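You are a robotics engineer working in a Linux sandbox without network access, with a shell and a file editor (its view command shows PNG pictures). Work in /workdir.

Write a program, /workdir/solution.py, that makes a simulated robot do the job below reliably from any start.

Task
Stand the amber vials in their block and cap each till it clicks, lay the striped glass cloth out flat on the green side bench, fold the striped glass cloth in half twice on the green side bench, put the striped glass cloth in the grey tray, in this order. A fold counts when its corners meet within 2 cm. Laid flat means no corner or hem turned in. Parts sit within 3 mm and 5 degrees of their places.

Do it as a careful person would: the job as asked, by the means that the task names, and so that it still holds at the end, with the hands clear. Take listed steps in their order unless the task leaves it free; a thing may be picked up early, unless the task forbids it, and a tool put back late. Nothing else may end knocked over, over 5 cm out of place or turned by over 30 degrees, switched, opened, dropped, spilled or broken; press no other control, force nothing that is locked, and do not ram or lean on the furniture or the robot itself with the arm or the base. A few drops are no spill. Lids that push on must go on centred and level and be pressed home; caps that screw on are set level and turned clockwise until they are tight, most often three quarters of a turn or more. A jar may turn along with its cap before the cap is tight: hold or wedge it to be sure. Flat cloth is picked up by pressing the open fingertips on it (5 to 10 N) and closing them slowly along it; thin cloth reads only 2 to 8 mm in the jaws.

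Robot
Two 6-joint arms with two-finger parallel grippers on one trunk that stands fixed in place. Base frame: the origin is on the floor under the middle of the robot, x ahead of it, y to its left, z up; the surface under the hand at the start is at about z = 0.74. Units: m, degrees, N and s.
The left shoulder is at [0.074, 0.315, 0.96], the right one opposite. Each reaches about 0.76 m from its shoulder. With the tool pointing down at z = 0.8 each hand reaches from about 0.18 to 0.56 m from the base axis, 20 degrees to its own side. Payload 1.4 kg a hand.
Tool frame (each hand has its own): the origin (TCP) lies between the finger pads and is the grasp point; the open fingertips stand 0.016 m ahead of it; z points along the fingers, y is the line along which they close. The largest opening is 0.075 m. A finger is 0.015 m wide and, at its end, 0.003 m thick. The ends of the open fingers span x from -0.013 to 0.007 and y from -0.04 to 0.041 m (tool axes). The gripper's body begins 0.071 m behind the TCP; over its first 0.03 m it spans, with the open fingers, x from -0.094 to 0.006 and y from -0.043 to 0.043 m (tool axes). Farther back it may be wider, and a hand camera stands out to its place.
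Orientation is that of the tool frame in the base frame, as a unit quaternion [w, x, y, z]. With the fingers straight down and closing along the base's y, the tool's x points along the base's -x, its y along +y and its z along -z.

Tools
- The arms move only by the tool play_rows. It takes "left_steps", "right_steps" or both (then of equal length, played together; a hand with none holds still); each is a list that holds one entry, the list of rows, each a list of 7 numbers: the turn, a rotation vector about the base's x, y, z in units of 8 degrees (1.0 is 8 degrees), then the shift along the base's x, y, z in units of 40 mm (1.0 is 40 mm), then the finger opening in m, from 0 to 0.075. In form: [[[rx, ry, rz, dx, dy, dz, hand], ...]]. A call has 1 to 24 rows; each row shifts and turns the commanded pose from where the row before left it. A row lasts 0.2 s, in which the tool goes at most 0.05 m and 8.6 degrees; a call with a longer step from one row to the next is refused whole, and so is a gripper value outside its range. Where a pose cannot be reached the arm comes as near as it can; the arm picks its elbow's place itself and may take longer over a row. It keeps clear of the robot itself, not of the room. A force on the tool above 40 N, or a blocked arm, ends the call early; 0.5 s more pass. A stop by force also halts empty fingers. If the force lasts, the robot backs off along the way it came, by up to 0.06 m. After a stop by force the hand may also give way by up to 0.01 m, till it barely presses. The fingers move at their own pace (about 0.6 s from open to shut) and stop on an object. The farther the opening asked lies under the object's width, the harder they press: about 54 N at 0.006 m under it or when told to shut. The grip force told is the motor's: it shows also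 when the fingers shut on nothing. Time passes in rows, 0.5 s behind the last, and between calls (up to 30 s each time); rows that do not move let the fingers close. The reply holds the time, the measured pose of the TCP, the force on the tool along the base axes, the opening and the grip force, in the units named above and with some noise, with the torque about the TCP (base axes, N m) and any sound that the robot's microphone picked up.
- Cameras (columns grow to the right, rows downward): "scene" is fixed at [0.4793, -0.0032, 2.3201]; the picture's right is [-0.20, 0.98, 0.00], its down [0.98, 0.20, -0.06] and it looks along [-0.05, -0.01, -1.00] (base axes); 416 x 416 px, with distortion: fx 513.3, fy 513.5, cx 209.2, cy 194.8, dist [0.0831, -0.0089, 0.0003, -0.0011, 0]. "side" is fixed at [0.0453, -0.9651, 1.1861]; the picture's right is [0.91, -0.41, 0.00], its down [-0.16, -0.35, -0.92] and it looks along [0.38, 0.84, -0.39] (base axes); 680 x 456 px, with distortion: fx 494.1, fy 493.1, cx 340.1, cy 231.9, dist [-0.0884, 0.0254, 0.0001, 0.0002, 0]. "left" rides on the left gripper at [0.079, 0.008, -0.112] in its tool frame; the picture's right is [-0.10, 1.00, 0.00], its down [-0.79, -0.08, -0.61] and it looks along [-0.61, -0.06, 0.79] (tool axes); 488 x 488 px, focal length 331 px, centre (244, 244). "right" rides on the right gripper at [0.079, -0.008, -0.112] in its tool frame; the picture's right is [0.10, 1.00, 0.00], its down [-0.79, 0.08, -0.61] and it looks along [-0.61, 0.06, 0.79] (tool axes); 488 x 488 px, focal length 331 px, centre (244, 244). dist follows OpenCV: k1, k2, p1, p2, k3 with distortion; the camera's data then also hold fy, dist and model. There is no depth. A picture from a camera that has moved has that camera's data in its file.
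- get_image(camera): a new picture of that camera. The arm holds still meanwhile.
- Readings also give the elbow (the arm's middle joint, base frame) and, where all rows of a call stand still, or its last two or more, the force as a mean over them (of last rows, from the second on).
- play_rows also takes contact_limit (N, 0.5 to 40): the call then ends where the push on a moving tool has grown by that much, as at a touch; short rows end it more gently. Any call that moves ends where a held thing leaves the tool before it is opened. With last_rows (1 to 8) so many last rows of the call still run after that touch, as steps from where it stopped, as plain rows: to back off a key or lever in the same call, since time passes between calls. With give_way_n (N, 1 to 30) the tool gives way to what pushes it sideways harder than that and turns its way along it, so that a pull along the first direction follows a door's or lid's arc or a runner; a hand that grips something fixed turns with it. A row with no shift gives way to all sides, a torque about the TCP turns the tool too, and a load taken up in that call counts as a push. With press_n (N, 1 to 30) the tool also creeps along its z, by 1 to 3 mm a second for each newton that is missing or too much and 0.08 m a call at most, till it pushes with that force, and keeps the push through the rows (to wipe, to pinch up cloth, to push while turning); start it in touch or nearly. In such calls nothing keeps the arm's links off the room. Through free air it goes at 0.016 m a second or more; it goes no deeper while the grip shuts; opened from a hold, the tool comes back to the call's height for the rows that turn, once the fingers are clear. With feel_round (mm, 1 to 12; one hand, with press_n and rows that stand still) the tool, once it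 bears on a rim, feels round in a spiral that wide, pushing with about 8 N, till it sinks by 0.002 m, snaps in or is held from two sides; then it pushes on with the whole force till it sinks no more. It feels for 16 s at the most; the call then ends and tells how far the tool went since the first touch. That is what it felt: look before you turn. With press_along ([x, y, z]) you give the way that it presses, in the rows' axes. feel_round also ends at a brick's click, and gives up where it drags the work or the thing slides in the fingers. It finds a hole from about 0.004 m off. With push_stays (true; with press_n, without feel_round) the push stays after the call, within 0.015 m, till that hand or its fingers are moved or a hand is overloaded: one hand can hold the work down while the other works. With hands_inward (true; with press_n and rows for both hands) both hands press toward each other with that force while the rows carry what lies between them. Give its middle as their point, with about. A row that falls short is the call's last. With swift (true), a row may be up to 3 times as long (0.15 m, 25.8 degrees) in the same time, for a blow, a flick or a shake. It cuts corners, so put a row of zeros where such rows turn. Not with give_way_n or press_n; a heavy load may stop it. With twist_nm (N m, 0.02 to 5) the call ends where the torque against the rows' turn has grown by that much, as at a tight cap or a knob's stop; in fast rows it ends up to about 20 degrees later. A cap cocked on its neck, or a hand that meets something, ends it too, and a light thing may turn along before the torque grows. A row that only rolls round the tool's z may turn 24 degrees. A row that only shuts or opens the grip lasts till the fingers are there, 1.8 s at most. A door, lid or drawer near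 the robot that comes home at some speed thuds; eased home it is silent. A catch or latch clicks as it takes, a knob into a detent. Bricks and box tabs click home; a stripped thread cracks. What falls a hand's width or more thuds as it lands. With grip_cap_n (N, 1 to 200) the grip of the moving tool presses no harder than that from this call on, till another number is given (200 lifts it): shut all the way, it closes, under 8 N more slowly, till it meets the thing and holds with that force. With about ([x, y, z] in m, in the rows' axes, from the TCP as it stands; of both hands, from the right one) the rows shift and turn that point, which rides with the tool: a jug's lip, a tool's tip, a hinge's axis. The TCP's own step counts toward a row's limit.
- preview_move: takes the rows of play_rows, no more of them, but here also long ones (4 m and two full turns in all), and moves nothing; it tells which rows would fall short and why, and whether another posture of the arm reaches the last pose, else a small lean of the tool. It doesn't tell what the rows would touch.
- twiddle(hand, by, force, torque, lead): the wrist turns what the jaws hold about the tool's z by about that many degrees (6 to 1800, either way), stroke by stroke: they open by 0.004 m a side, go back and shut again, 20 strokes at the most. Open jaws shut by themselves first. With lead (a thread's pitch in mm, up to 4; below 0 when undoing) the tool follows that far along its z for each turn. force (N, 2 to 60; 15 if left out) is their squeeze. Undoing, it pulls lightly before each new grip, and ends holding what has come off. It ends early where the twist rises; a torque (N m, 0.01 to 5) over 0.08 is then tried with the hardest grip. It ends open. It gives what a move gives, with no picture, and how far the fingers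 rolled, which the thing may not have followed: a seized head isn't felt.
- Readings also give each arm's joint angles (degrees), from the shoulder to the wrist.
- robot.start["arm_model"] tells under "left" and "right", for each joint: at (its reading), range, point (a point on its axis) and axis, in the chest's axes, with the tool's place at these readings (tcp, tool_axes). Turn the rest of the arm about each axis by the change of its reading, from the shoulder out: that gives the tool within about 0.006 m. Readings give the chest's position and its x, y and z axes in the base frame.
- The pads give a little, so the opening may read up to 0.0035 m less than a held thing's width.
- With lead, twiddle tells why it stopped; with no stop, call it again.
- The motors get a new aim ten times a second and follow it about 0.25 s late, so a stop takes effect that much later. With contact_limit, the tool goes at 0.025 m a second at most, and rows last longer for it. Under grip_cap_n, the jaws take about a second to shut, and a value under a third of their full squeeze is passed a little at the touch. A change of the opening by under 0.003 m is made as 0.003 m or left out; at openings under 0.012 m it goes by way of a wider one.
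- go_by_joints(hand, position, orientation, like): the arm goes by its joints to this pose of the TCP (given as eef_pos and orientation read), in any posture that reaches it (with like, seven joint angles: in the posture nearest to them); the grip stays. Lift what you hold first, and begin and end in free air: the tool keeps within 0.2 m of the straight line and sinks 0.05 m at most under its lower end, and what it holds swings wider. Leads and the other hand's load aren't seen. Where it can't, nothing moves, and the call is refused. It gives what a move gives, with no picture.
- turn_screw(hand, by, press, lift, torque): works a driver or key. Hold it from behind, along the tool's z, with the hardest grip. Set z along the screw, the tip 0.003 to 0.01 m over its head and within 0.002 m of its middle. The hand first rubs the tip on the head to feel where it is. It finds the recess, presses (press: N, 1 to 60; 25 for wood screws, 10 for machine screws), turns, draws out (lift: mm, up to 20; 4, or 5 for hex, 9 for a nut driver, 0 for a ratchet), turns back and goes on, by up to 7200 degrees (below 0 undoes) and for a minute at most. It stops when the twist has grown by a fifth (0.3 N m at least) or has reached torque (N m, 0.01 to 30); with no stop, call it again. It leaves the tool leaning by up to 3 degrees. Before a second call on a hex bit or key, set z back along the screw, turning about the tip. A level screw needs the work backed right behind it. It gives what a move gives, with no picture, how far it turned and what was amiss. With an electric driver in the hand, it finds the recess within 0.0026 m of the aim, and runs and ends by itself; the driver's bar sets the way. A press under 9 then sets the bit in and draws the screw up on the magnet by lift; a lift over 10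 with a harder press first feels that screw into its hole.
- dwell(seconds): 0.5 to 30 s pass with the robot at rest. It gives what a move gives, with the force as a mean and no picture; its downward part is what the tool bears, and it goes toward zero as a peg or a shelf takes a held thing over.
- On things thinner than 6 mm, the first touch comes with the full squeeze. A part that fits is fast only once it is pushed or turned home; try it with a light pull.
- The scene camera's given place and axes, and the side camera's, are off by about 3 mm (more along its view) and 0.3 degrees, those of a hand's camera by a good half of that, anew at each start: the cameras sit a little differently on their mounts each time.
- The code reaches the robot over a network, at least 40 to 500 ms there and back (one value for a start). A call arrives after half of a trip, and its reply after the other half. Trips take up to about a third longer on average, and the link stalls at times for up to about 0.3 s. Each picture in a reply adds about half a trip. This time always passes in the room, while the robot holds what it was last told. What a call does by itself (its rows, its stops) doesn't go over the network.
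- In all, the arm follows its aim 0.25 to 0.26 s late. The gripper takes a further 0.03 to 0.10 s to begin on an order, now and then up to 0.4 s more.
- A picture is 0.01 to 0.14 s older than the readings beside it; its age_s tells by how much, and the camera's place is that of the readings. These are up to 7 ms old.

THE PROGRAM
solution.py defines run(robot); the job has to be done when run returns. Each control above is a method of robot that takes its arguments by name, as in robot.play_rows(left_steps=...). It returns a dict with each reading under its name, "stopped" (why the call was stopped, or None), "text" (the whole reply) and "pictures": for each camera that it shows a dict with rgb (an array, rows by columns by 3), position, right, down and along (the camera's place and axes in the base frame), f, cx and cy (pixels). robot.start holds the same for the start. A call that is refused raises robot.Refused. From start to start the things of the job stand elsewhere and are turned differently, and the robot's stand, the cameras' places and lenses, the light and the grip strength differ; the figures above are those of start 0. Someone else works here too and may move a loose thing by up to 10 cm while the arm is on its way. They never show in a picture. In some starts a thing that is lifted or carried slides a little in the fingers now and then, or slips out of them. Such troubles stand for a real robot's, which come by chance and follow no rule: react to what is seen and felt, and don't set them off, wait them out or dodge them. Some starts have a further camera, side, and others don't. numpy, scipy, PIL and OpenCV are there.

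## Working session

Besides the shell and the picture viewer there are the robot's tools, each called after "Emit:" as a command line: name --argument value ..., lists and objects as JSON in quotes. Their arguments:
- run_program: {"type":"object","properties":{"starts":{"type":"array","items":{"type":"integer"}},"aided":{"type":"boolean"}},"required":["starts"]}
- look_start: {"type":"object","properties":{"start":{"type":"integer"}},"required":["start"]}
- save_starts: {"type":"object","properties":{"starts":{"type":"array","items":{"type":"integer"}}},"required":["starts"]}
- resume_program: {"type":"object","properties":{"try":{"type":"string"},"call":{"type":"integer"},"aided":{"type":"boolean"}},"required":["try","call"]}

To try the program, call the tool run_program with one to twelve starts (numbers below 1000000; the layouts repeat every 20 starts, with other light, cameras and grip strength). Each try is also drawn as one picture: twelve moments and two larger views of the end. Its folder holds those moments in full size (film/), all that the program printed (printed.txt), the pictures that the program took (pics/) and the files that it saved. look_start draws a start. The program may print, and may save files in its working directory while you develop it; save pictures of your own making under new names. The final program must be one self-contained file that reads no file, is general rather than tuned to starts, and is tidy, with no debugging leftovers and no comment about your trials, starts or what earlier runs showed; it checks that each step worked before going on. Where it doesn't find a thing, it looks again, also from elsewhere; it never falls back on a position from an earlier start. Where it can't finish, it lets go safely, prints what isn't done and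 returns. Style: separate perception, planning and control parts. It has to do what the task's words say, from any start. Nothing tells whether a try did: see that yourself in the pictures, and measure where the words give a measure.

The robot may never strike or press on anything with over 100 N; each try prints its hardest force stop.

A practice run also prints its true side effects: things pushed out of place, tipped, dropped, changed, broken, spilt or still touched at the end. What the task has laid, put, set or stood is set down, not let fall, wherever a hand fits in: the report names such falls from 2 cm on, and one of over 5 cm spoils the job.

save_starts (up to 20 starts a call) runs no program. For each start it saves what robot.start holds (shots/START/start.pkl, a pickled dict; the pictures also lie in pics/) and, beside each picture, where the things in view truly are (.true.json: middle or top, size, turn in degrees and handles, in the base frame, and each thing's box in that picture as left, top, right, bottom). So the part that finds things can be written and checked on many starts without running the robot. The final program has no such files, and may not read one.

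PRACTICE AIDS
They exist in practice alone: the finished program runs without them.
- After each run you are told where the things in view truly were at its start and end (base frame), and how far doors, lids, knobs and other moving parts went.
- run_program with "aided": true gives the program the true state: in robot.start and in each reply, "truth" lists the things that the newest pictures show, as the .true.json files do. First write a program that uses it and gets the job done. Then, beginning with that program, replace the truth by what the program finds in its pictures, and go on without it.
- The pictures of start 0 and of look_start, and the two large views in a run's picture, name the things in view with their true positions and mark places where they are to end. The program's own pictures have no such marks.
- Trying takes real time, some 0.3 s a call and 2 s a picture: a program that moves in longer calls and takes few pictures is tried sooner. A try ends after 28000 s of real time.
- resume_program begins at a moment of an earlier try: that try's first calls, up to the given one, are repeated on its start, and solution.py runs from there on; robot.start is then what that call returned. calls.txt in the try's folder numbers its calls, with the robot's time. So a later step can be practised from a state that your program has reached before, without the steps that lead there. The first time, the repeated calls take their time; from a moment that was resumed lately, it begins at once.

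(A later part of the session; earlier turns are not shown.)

```bash
cd /workdir; cat dev/pick.py dev/z3.py; sed -n 1,60p src/a_geom.py; grep -n "def tool_axes" -A14 src/*.py; grep -n "def hand_cloud" -A22 src/*.py;  grep -n "def gaze" -A22 src/*.py
```

```text
# pick.py RUN cols scale x0 x1 y0 y1 start:n ... -> crops of mosaics
import sys,glob,cv2,numpy as np
run,cols,k=sys.argv[1],int(sys.argv[2]),float(sys.argv[3]); x0,x1,y0,y1=map(int,sys.argv[4:8]); ims=[]
for a in sys.argv[8:]:
    s,n=a.split(':'); im=cv2.imread('/workdir/runs/%s_start%s/m%04d.jpg'%(run,s,int(n)))[y0:y1,x0:x1]
    im=cv2.resize(im,None,fx=k,fy=k,interpolation=cv2.INTER_AREA if k<1 else cv2.INTER_CUBIC); cv2.putText(im,a,(4,16),0,.55,(0,255,255),2); ims.append(im)
ims+=[np.zeros_like(ims[0])]*(-len(ims)%cols)
cv2.imwrite('/workdir/dev/m0.png',np.vstack([np.hstack(ims[i:i+cols]) for i in range(0,len(ims),cols)]))
# z3.py RUN cols scale half corner start:n ... -> crops of mosaics round a true corner
import sys,glob,cv2,re,numpy as np
run,cols,k,half,corner=sys.argv[1],int(sys.argv[2]),float(sys.argv[3]),int(sys.argv[4]),int(sys.argv[5]); ims=[]
for a in sys.argv[6:]:
    p=a.split(':'); d='/workdir/runs/%s_start%s/'%(run,p[0])
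    fs=sorted(glob.glob(d+'m[01]*.jpg')); fs=[d+'m%04d.jpg'%int(p[1])] if len(p)==2 else fs[int(p[1]):int(p[2])]
    import pickle; LK={l['n']:l for l in pickle.load(open(d+'looks.pkl','rb'))}
    for f in fs:
        im=cv2.imread(f); n=int(f[-8:-4]); C=LK[n]['C']
        # locate the rings to get the offset
        m=((im[...,0]>170)&(im[...,2]>170)&(im[...,1]<130))|((im[...,0]<110)&(im[...,1]>170)&(im[...,2]>170)); m[:32,:260]=0
        best=None; T=np.zeros((1400,1700),np.float32); rel=np.round((C[:,:2]-C[corner,:2])*1e3).astype(int)
        ring=np.zeros((21,21),np.float32); cv2.circle(ring,(10,10),9,1,1); r=cv2.filter2D(m.astype(np.float32),-1,ring); r=cv2.GaussianBlur(r,(3,3),0); P=np.pad(r,700)
        s=sum(P[700+x:1200+x,700+y:1350+y] for x,y in rel); i,j=np.unravel_index(s.argmax(),s.shape)
        c=np.pad(im,((half,half),(half,half),(0,0)))[i:i+2*half,j:j+2*half]
        c=cv2.resize(c,None,fx=k,fy=k,interpolation=cv2.INTER_CUBIC); cv2.putText(c,'%s:%d z%d'%(p[0],n,C[corner,2]*1e3-740),(4,16),0,.5,(0,255,255),1); ims.append(c)
ims+=[np.zeros_like(ims[0])]*(-len(ims)%cols)
cv2.imwrite('/workdir/dev/m0.png',np.vstack([np.hstack(ims[i:i+cols]) for i in range(0,len(ims),cols)]))
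import copy
from functools import cached_property

import cv2
import numpy as np
from scipy import ndimage
from scipy.optimize import least_squares, linear_sum_assignment
from scipy.spatial.transform import Rotation

# =====================================================================================================
# Geometry and kinematics
# =====================================================================================================

HANDS = ("left", "right")
BENCH_Z = 0.74
OPEN = 0.075
UP = np.array([0.0, 0.0, 1.0])
DOWN = np.diag([-1.0, 1.0, -1.0])
MOST_ELBOW_BEND = 144.0

# The balls (x, y, z, radius in mm) round the upper arm, the forearm, the wrist and the hand that the arms keep apart.
ARM_BALLS = (((41, 0, 156, 50), (13, -1, 250, 62)),
             ((-32, 50, 21, 42), (-19, -68, 40, 20), (-56, -1, 139, 45), (-47, -51, 254, 11)),
             ((12, 0, 11, 56), (-45, -2, 70, 46)),
             ((-25, -27, -117, 4), (-38, 4, -118, 5), (98, -11, -112, 11), (-122, 51, -59, 2), (-63, -29, -93, 16),
              (-44, -20, 25, 21)))


def vec(*values):
    return np.array(values, float)


def unit(v):
    v = np.asarray(v, float)
    return v / max(np.linalg.norm(v), 1e-12)


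def unit_rows(rows):
    return rows / np.maximum(np.linalg.norm(rows, axis=1, keepdims=True), 1e-12)


def norm(v):
    return float(np.linalg.norm(v))


def at_height(p, z):
    return vec(p[0], p[1], z)


def rot(v):
    return cv2.Rodrigues(np.asarray(v, float))[0]


def rotvec(R):
    return Rotation.from_matrix(R).as_rotvec()


def wrap(degrees):
    return (degrees + 180.0) % 360.0 - 180.0

src/a_geom.py:70:def tool_axes(heading, tilt=0.0, roll=0.0):
src/a_geom.py-71-    """Fingers down, swung by tilt toward the heading (where the hand camera looks), rolled about the heading."""
src/a_geom.py-72-    h, t, r = np.radians([heading, tilt, roll])
src/a_geom.py-73-    return rot([0, 0, h]) @ rot([r, 0, 0]) @ rot([0, -t, 0]) @ DOWN
src/a_geom.py-74-
src/a_geom.py-75-
src/a_geom.py-76-class Kinematics:
src/a_geom.py-77-    """One arm's joint chain, from the arm model that the robot reports."""
src/a_geom.py-78-
src/a_geom.py-79-    def __init__(self, model, chest):
src/a_geom.py-80-        used = [0, 1, 3, 4, 5, 6]
src/a_geom.py-81-        points = np.array(model["point"], float)[used] + chest
src/a_geom.py-82-        axes = np.array([unit(model["axis"][i]) for i in used])
src/a_geom.py-83-        tcp, R = np.array(model["tcp"], float) + chest, np.array(model["tool_axes"], float).T
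src/a_geom.py-84-        for j, angle in enumerate(np.radians(np.array(model["at"])[used])):
src/c_plan.py:57:def hand_cloud(model, opening):
src/c_plan.py-58-    """Points on the fingers, the gripper's body, the wrist and the camera, in the tool's axes."""
src/c_plan.py-59-    corners = gripper_slabs(opening).reshape(-1, 2, 2, 2, 3)
src/c_plan.py-60-    steps = [np.array([(1 - s, s) for s in np.linspace(0, 1, n)]) for n in (4, 5, 2)]
src/c_plan.py-61-    points = np.einsum("ai,bj,ck,nijkx->nabcx", *steps, corners).reshape(-1, 3)
src/c_plan.py-62-    wrist = [circle(0.036, 10)[0] + (0, 0, z) for z in (-0.1, -0.13, -0.16)]
src/c_plan.py-63-    camera = model.seat[0] + np.array(np.meshgrid(*[(-0.013, 0.013)] * 3)).reshape(3, -1).T
src/c_plan.py-64-    rod = np.linspace(model.seat[0], (0.02, 0, model.seat[0][2]), 5) + (0, 0, 0.008)
src/c_plan.py-65-    return np.vstack([points, *wrist, camera, rod])
src/c_plan.py-66-
src/c_plan.py-67-
src/c_plan.py-68-class Room:
src/c_plan.py-69-    """What a hand must keep clear of: posts (x, y, radius, top) on the bench, and the wall behind it."""
src/c_plan.py-70-
src/c_plan.py-71-    def __init__(self, posts, survey):
src/c_plan.py-72-        self.posts, self.wall = np.array(posts, float).reshape(-1, 4), survey.bench.pose[0] + BENCH_DEPTH
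src/c_plan.py-73-        self.on_bench = lambda spot: survey.ends[0] + 0.06 < spot[1] < survey.ends[1] - 0.06
src/c_plan.py-74-
src/c_plan.py-75-    def clearance(self, points):
src/c_plan.py-76-        beside = np.linalg.norm(points[:, None, :2] - self.posts[:, :2], axis=2) - self.posts[:, 2]
src/c_plan.py-77-        return min(np.maximum(beside, 2 * (points[:, 2:] - self.posts[:, 3])).min(initial=1.0), self.wall - points[:, 0].max())
src/c_plan.py-78-
src/c_plan.py-79-
src/c_plan.py:45:def gaze(model, target, distance, turn=0.0, tilt=0.0, row=120):
src/c_plan.py-46-    """A pose from which the hand camera sees the target clear of the fingers, as near to the wishes as the arm gets."""
src/c_plan.py-47-    sight = model.seat[1] @ unit([0, (row - 244) / 331, 1])
src/c_plan.py-48-    options = [(abs(t - tilt) + 0.3 * abs(a - turn), t, a) for t in range(-20, 61, 4) for a in turn + np.arange(-90, 91, 15)]
src/c_plan.py-49-    for _, t, a in sorted(options):
src/c_plan.py-50-        R = tool_axes(model.radial(target) + a, t)
src/c_plan.py-51-        p = target - R @ (distance * sight + model.seat[0])
src/c_plan.py-52-        if p[2] > BENCH_Z + 0.10 and model.margin(p, R) > 3 and model.distance(p) > 0.17:
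src/c_plan.py-53-            return p, R
src/c_plan.py-54-    return None
src/c_plan.py-55-
src/c_plan.py-56-
src/c_plan.py-57-def hand_cloud(model, opening):
src/c_plan.py-58-    """Points on the fingers, the gripper's body, the wrist and the camera, in the tool's axes."""
src/c_plan.py-59-    corners = gripper_slabs(opening).reshape(-1, 2, 2, 2, 3)
src/c_plan.py-60-    steps = [np.array([(1 - s, s) for s in np.linspace(0, 1, n)]) for n in (4, 5, 2)]
src/c_plan.py-61-    points = np.einsum("ai,bj,ck,nijkx->nabcx", *steps, corners).reshape(-1, 3)
src/c_plan.py-62-    wrist = [circle(0.036, 10)[0] + (0, 0, z) for z in (-0.1, -0.13, -0.16)]
src/c_plan.py-63-    camera = model.seat[0] + np.array(np.meshgrid(*[(-0.013, 0.013)] * 3)).reshape(3, -1).T
src/c_plan.py-64-    rod = np.linspace(model.seat[0], (0.02, 0, model.seat[0][2]), 5) + (0, 0, 0.008)
src/c_plan.py-65-    return np.vstack([points, *wrist, camera, rod])
src/c_plan.py-66-
src/c_plan.py-67-
```

```bash
cd /workdir; python3 dev/z3.py 029 10 1.2 75 3 368:0:5 388:0:5 348:0:5 356:0:5 378:0:5 390:0:5 370:0:5 350:0:5 376:0:5 396:0:5 358:0:5 398:0:5
```

```text
(no output)
```

View /workdir/dev/m0.png

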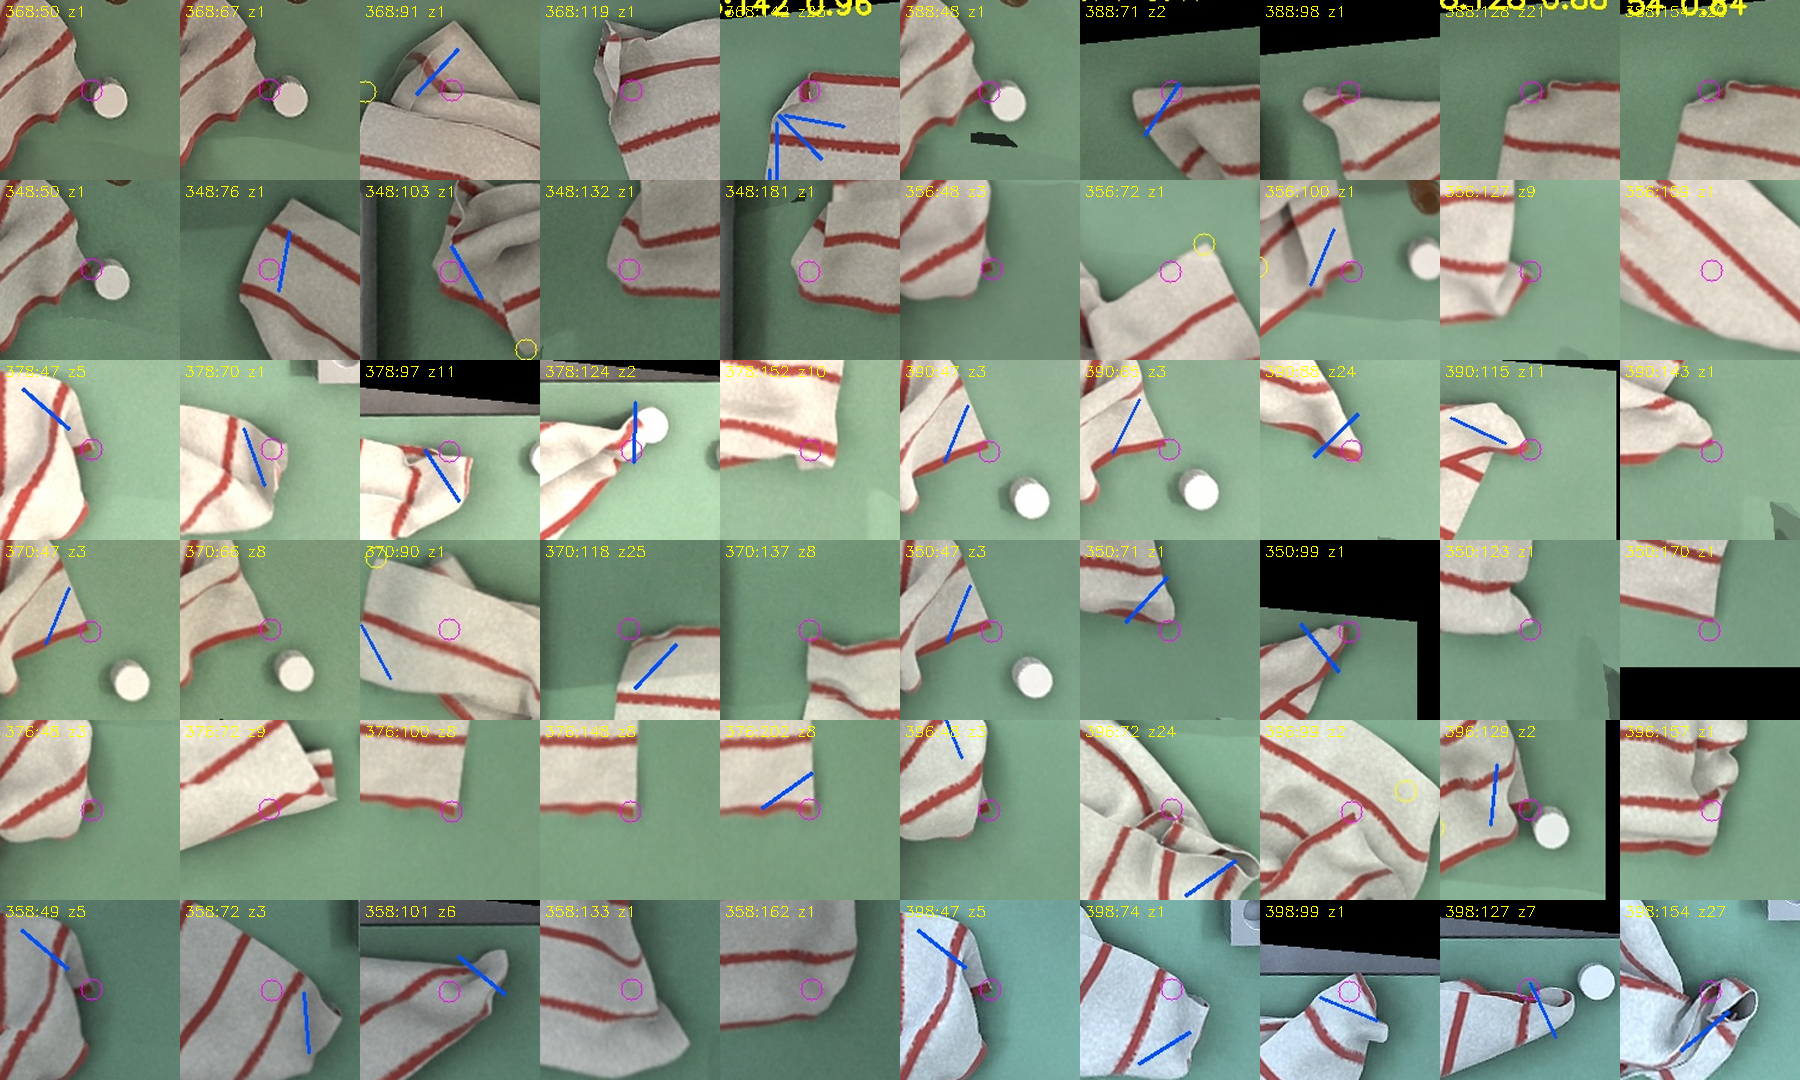

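```bash
cd /workdir; cat dev/t_f2.py; for t in "FOLD 2" AGAIN STOW; do echo "== $t"; python3 dev/t_f2.py 029 "$t" | cut -c1-260; done; grep -h "measures\|mismatch\|^FOLD\|^AGAIN\|^STOW" runs/029_start3{56,70,48,78,90}/note.txt | cut -c1-200
```

```text
import re,sys,glob,numpy as np
def C(l): return np.array(eval(re.search(r'\[\[.*\]\]',l).group(0)),float)
def off(c,ref=None):
    return ' '.join('%d-%d:%s'%(i,j,str((c[i]-c[j]).astype(int).tolist()).replace(' ','')) for i,j in ref)
for d in sorted(glob.glob('/workdir/runs/%s_start*'%sys.argv[1])):
    L=open(d+'/note.txt',errors='ignore').read().split('\n'); cur=None; last=None
    for i,l in enumerate(L):
        if l.startswith(('FOLD','STOW','PART','DRAW','AGAIN')): cur=dict(head=l,before=last,ev=[],up=None,tip=None)
        if cur and l.startswith('TROUBLE'): cur['ev'].append('!'+l[8:40])
        if cur and l.startswith('  lifted'): cur['ev'].append([round(float(x)*1e3,1) for x in re.findall(r'0\.\d+',l)])
        if cur and l.startswith('  up'): cur['tip']=np.array(re.findall(r'-?\d+\.',l)[:3],float)
        if cur and l.startswith('T up') and '[[' in l: cur['up']=C(l)
        if l.startswith('T look') and '[[' in l:
            last=C(l)
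            if cur:
                k=cur['head'].split('{')[0].strip()
                if k in sys.argv[2:]:
                    c=last; s=d[-3:]+' #'+l.split()[3]+' '+re.sub("[{}':,]",'',cur['head']).replace('.0 ',' ')+' '+str(cur['ev'])
                    if k in('FOLD 1','DRAW'): print(s,off(c,((0,1),(3,2))),'len',[int(np.linalg.norm(c[a]-c[b])) for a,b in((0,3),(1,2))],'before',[int(np.linalg.norm(cur['before'][a]-cur['before'][b])) for a,b in((0,1),(3,2),(0,3),(1,2))])
                    else:
                        print(s); b=cur['before']
                        print('      before',off(b,((0,1),(3,2))+(((0,3),(1,2)) if k in('AGAIN','STOW') else ())),'| up',(cur['up']-cur['tip']).astype(int).tolist() if cur['up'] is not None else '')
                        print('      after ',off(c,((0,1),(3,2))+(((0,3),(1,2)) if k!='PART' else ())))
                cur=None
== FOLD 2
348 #508 FOLD 2 apex 0.13 bias 0.014  [[3.6]]
      before 0-1:[19,-1,3] 3-2:[-11,20,4] | up 
      after  0-1:[17,-3,2] 3-2:[-11,-1,-12] 0-3:[20,14,-7] 1-2:[-8,16,-21]
356 #306 FOLD 2 apex 0.1 bias 0.014  [[2.8]]
      before 0-1:[2,3,6] 3-2:[8,1,7] | up 
      after  0-1:[42,65,-35] 3-2:[9,1,2] 0-3:[7,17,-1] 1-2:[-26,-47,36]
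370 #541 FOLD 2 apex 0.13 bias 0.014  [[2.2]]
      before 0-1:[9,-5,0] 3-2:[2,2,0] | up 
      after  0-1:[8,-5,0] 3-2:[3,-2,7] 0-3:[18,11,-30] 1-2:[13,14,-23]
== AGAIN
348 #523 AGAIN iron 4 inside 0.012 slant 0  []
      before 0-1:[17,-3,2] 3-2:[-11,-1,-12] 0-3:[20,14,-7] 1-2:[-8,16,-21] | up 
      after  0-1:[17,-3,3] 3-2:[-8,-2,-12] 0-3:[19,14,-8] 1-2:[-6,15,-23]
356 #325 AGAIN iron 4 inside 0.02 slant 0.3  []
      before 0-1:[42,65,-35] 3-2:[9,1,2] 0-3:[7,17,-1] 1-2:[-26,-47,36] | up 
      after  0-1:[49,59,-29] 3-2:[9,0,2] 0-3:[11,15,-2] 1-2:[-29,-44,29]
370 #560 AGAIN iron 4 inside 0.02 slant 0  []
      before 0-1:[8,-5,0] 3-2:[3,-2,7] 0-3:[18,11,-30] 1-2:[13,14,-23] | up 
      after  0-1:[9,-3,1] 3-2:[3,6,0] 0-3:[14,5,-22] 1-2:[8,14,-23]
== STOW
348 #559 STOW   [[2.9]]
      before 0-1:[17,-3,3] 3-2:[-8,-2,-12] 0-3:[19,14,-8] 1-2:[-6,15,-23] | up 
      after  0-1:[13,-2,3] 3-2:[-3,-1,-7] 0-3:[15,30,-13] 1-2:[-1,31,-23]
356 #361 STOW   [[2.8]]
      before 0-1:[49,59,-29] 3-2:[9,0,2] 0-3:[11,15,-2] 1-2:[-29,-44,29] | up 
      after  0-1:[4,4,-3] 3-2:[7,-2,1] 0-3:[12,7,-1] 1-2:[15,1,3]
370 #593 STOW   [[3.3]]
      before 0-1:[9,-3,1] 3-2:[3,6,0] 0-3:[14,5,-22] 1-2:[8,14,-23] | up 
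      after  0-1:[6,-2,1] 3-2:[0,11,-7] 0-3:[11,4,-18] 1-2:[5,17,-26]
FOLD 1 {} 
  measures [166. 163. 164. 166. 170.] [472. 473. 474.] [1. 3.] [170. 480.] [0.89 0.92 0.89 0.94] 4
  mismatch 0.62
  measures [166. 163. 164. 166. 170.] [472. 473. 474.] [1. 3.] [170. 480.] [0.89 0.92 0.89 0.94] 4
  measures [166. 163. 164. 166. 170.] [472. 473. 474.] [1. 3.] [170. 480.] [0.89 0.92 0.89 0.94] 4
FOLD 2 {'apex': 0.1, 'bias': 0.014} 
  measures [186. 173. 175. 176. 159.] [255. 247. 240.] [ 9. -6.] [204. 254.] [-0.15  0.85  0.23  0.6 ] 22
  mismatch 2.99
  measures [186. 173. 175. 176. 159.] [255. 247. 240.] [ 9. -6.] [204. 254.] [-0.15  0.85  0.23  0.6 ] 22
AGAIN {'iron': 4.0, 'inside': 0.02, 'slant': 0.3} 
STOW {} 
  measures [171. 176. 179. 183. 170.] [249. 244. 241.] [ 3. -6.] [190. 249.] [-0.07  0.89  0.89  0.69] 21
  measures [171. 176. 179. 183. 170.] [249. 244. 241.] [ 3. -6.] [190. 249.] [-0.07  0.89  0.89  0.69] 21
  mismatch 1.58
  measures [171. 176. 179. 183. 170.] [249. 244. 241.] [ 3. -6.] [190. 249.] [-0.07  0.89  0.89  0.69] 21
FOLD 1 {} 
  measures [171. 169. 168. 167. 167.] [474. 474. 476.] [0. 2.] [172. 477.] [0.96 0.93 0.81 0.88] 8
  mismatch 0.94
  measures [171. 169. 168. 167. 167.] [474. 474. 476.] [0. 2.] [172. 477.] [0.96 0.93 0.81 0.88] 8
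  measures [171. 169. 168. 167. 167.] [474. 474. 476.] [0. 2.] [172. 477.] [0.96 0.93 0.81 0.88] 8
FOLD 2 {'apex': 0.13, 'bias': 0.014} 
  measures [174. 172. 172. 170. 168.] [237. 238. 240.] [-2.  2.] [172. 241.] [0.71 0.92 0.94 0.53] 9
  mismatch 1.17
  measures [174. 172. 172. 170. 168.] [237. 238. 240.] [-2.  2.] [172. 241.] [0.71 0.92 0.94 0.53] 9
AGAIN {'iron': 4.0, 'inside': 0.02, 'slant': 0.0} 
STOW {} 
  measures [173. 173. 173. 174. 170.] [240. 239. 242.] [0. 2.] [175. 244.] [0.88 0.9  0.87 0.72] 6
  measures [173. 173. 173. 174. 170.] [240. 239. 242.] [0. 2.] [175. 244.] [0.88 0.9  0.87 0.72] 6
  mismatch 0.69
  measures [173. 173. 173. 174. 170.] [240. 239. 242.] [0. 2.] [175. 244.] [0.88 0.9  0.87 0.72] 6
FOLD 1 {} 
  measures [169. 165. 168. 167. 165.] [470. 473. 476.] [-6.  0.] [173. 476.] [0.96 0.67 0.33 0.79] 17
  mismatch 3.36
  measures [169. 165. 168. 167. 165.] [470. 473. 476.] [-6.  0.] [173. 476.] [0.96 0.67 0.33 0.79] 17
  measures [169. 165. 168. 167. 165.] [470. 473. 476.] [-6.  0.] [173. 476.] [0.96 0.67 0.33 0.79] 17
FOLD 2 {'apex': 0.13, 'bias': 0.014} 
  measures [178. 172. 171. 170. 166.] [244. 240. 237.] [ 4. -3.] [194. 243.] [0.81 0.74 0.88 0.82] 18
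  mismatch 2.03
  measures [178. 172. 171. 170. 166.] [244. 240. 237.] [ 4. -3.] [194. 243.] [0.81 0.74 0.88 0.82] 18
AGAIN {'iron': 4.0, 'inside': 0.012, 'slant': 0.0} 
STOW {} 
  measures [177. 176. 175. 171. 168.] [252. 248. 246.] [ 1. -5.] [179. 253.] [0.49 0.75 0.91 0.57] 11
  measures [177. 176. 175. 171. 168.] [252. 248. 246.] [ 1. -5.] [179. 253.] [0.49 0.75 0.91 0.57] 11
  mismatch 1.88
  measures [177. 176. 175. 171. 168.] [252. 248. 246.] [ 1. -5.] [179. 253.] [0.49 0.75 0.91 0.57] 11
FOLD 1 {} 
  measures [166. 160. 164. 163. 143.] [477. 475. 434.] [ -1. -44.] [177. 514.] [-0.26  0.6   0.86 -0.48] 20
  mismatch 7.42
  measures [166. 160. 164. 163. 143.] [477. 475. 434.] [ -1. -44.] [177. 514.] [-0.26  0.6   0.86 -0.48] 20
```

```bash
cd /workdir; ls runs/029_start370 runs/029_start348 runs/029_start356 | grep "^s\|^m0[3-6]\|:" | tr '\n' ' '; ls runs/029_start370/pics | grep png | tail -16 | tr '\n' ' '; ls runs/029_start348/pics | grep png | tail -16 | tr '\n' ' '; cat dev/pic.py
```

```text
runs/029_start348: m0308.jpg m0335.jpg m0385.jpg m0438.jpg m0464.jpg m0485.jpg m0508.jpg m0523.jpg m0559.jpg s492_turned_side.png s493_turned_right.png s497_laid_side.png s498_laid_left.png s545_carried_side.png s546_carried_right.png s548_laid_side.png s549_laid_right.png solution.py runs/029_start356: m0306.jpg m0325.jpg m0361.jpg s290_turned_side.png s291_turned_right.png s295_laid_side.png s296_laid_left.png s347_carried_side.png s348_carried_right.png s350_laid_side.png s351_laid_right.png solution.py runs/029_start370: m0313.jpg m0343.jpg m0371.jpg m0418.jpg m0470.jpg m0497.jpg m0519.jpg m0541.jpg m0560.jpg m0593.jpg s526_turned_right.png s527_turned_side.png s530_laid_left.png s531_laid_side.png s579_carried_right.png s580_carried_side.png s582_laid_right.png s583_laid_side.png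 solution.py 576_right.png 577_side.png 581_left.png 582_side.png 588_left.png 591_left.png 601_left.png 604_left.png 614_right.png 623_right.png 631_right.png 632_side.png 634_right.png 635_side.png 641_right.png 645_right.png 544_side.png 545_right.png 549_side.png 550_left.png 556_left.png 559_left.png 572_left.png 575_left.png 578_right.png 588_right.png 599_side.png 600_right.png 602_side.png 603_right.png 609_right.png 612_right.png # pic.py RUN cols size start:n[:cam] ... -> dev/m0.png (last picture at or before logged call n), true corners marked
exec(open('/workdir/dev/lib.py').read())
run,cols,size=sys.argv[1],int(sys.argv[2]),int(sys.argv[3]); ims=[]; cache={}
for a in sys.argv[4:]:
    s,n,*cam=a.split(':')
    if s not in cache: cache[s]=loadpics('/workdir/runs/%s_start%s'%(run,s))
    i,c,p,last,t=[x for x in cache[s][1] if x[0]<=int(n) and (not cam or x[1]==cam[0])][-1]
    im=p['rgb'][:,:,::-1].copy(); k=size/max(im.shape[:2]); im=cv2.resize(im,None,fx=k,fy=k,interpolation=cv2.INTER_AREA)
    cv2.putText(im,'%s:%d %s'%(s,i,c),(4,14),0,.45,(0,255,255),1); ims.append(im)
cv2.imwrite('/workdir/dev/m0.png',grid(ims,cols))
```

```bash
cd /workdir; python3 - <<'E'
import cv2,numpy as np
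fs=['029_start370/pics/%s_left.png'%n for n in ('581','588','591','604')]+['029_start348/pics/%s_left.png'%n for n in ('550','556','559')]+['029_start370/pics/641_right.png']
ims=[cv2.imread('runs/'+f)[:400] for f in fs]
cv2.imwrite('dev/m0.png',np.vstack([np.hstack(ims[:4]),np.hstack(ims[4:])]))
E
```

```text
(no output)
```

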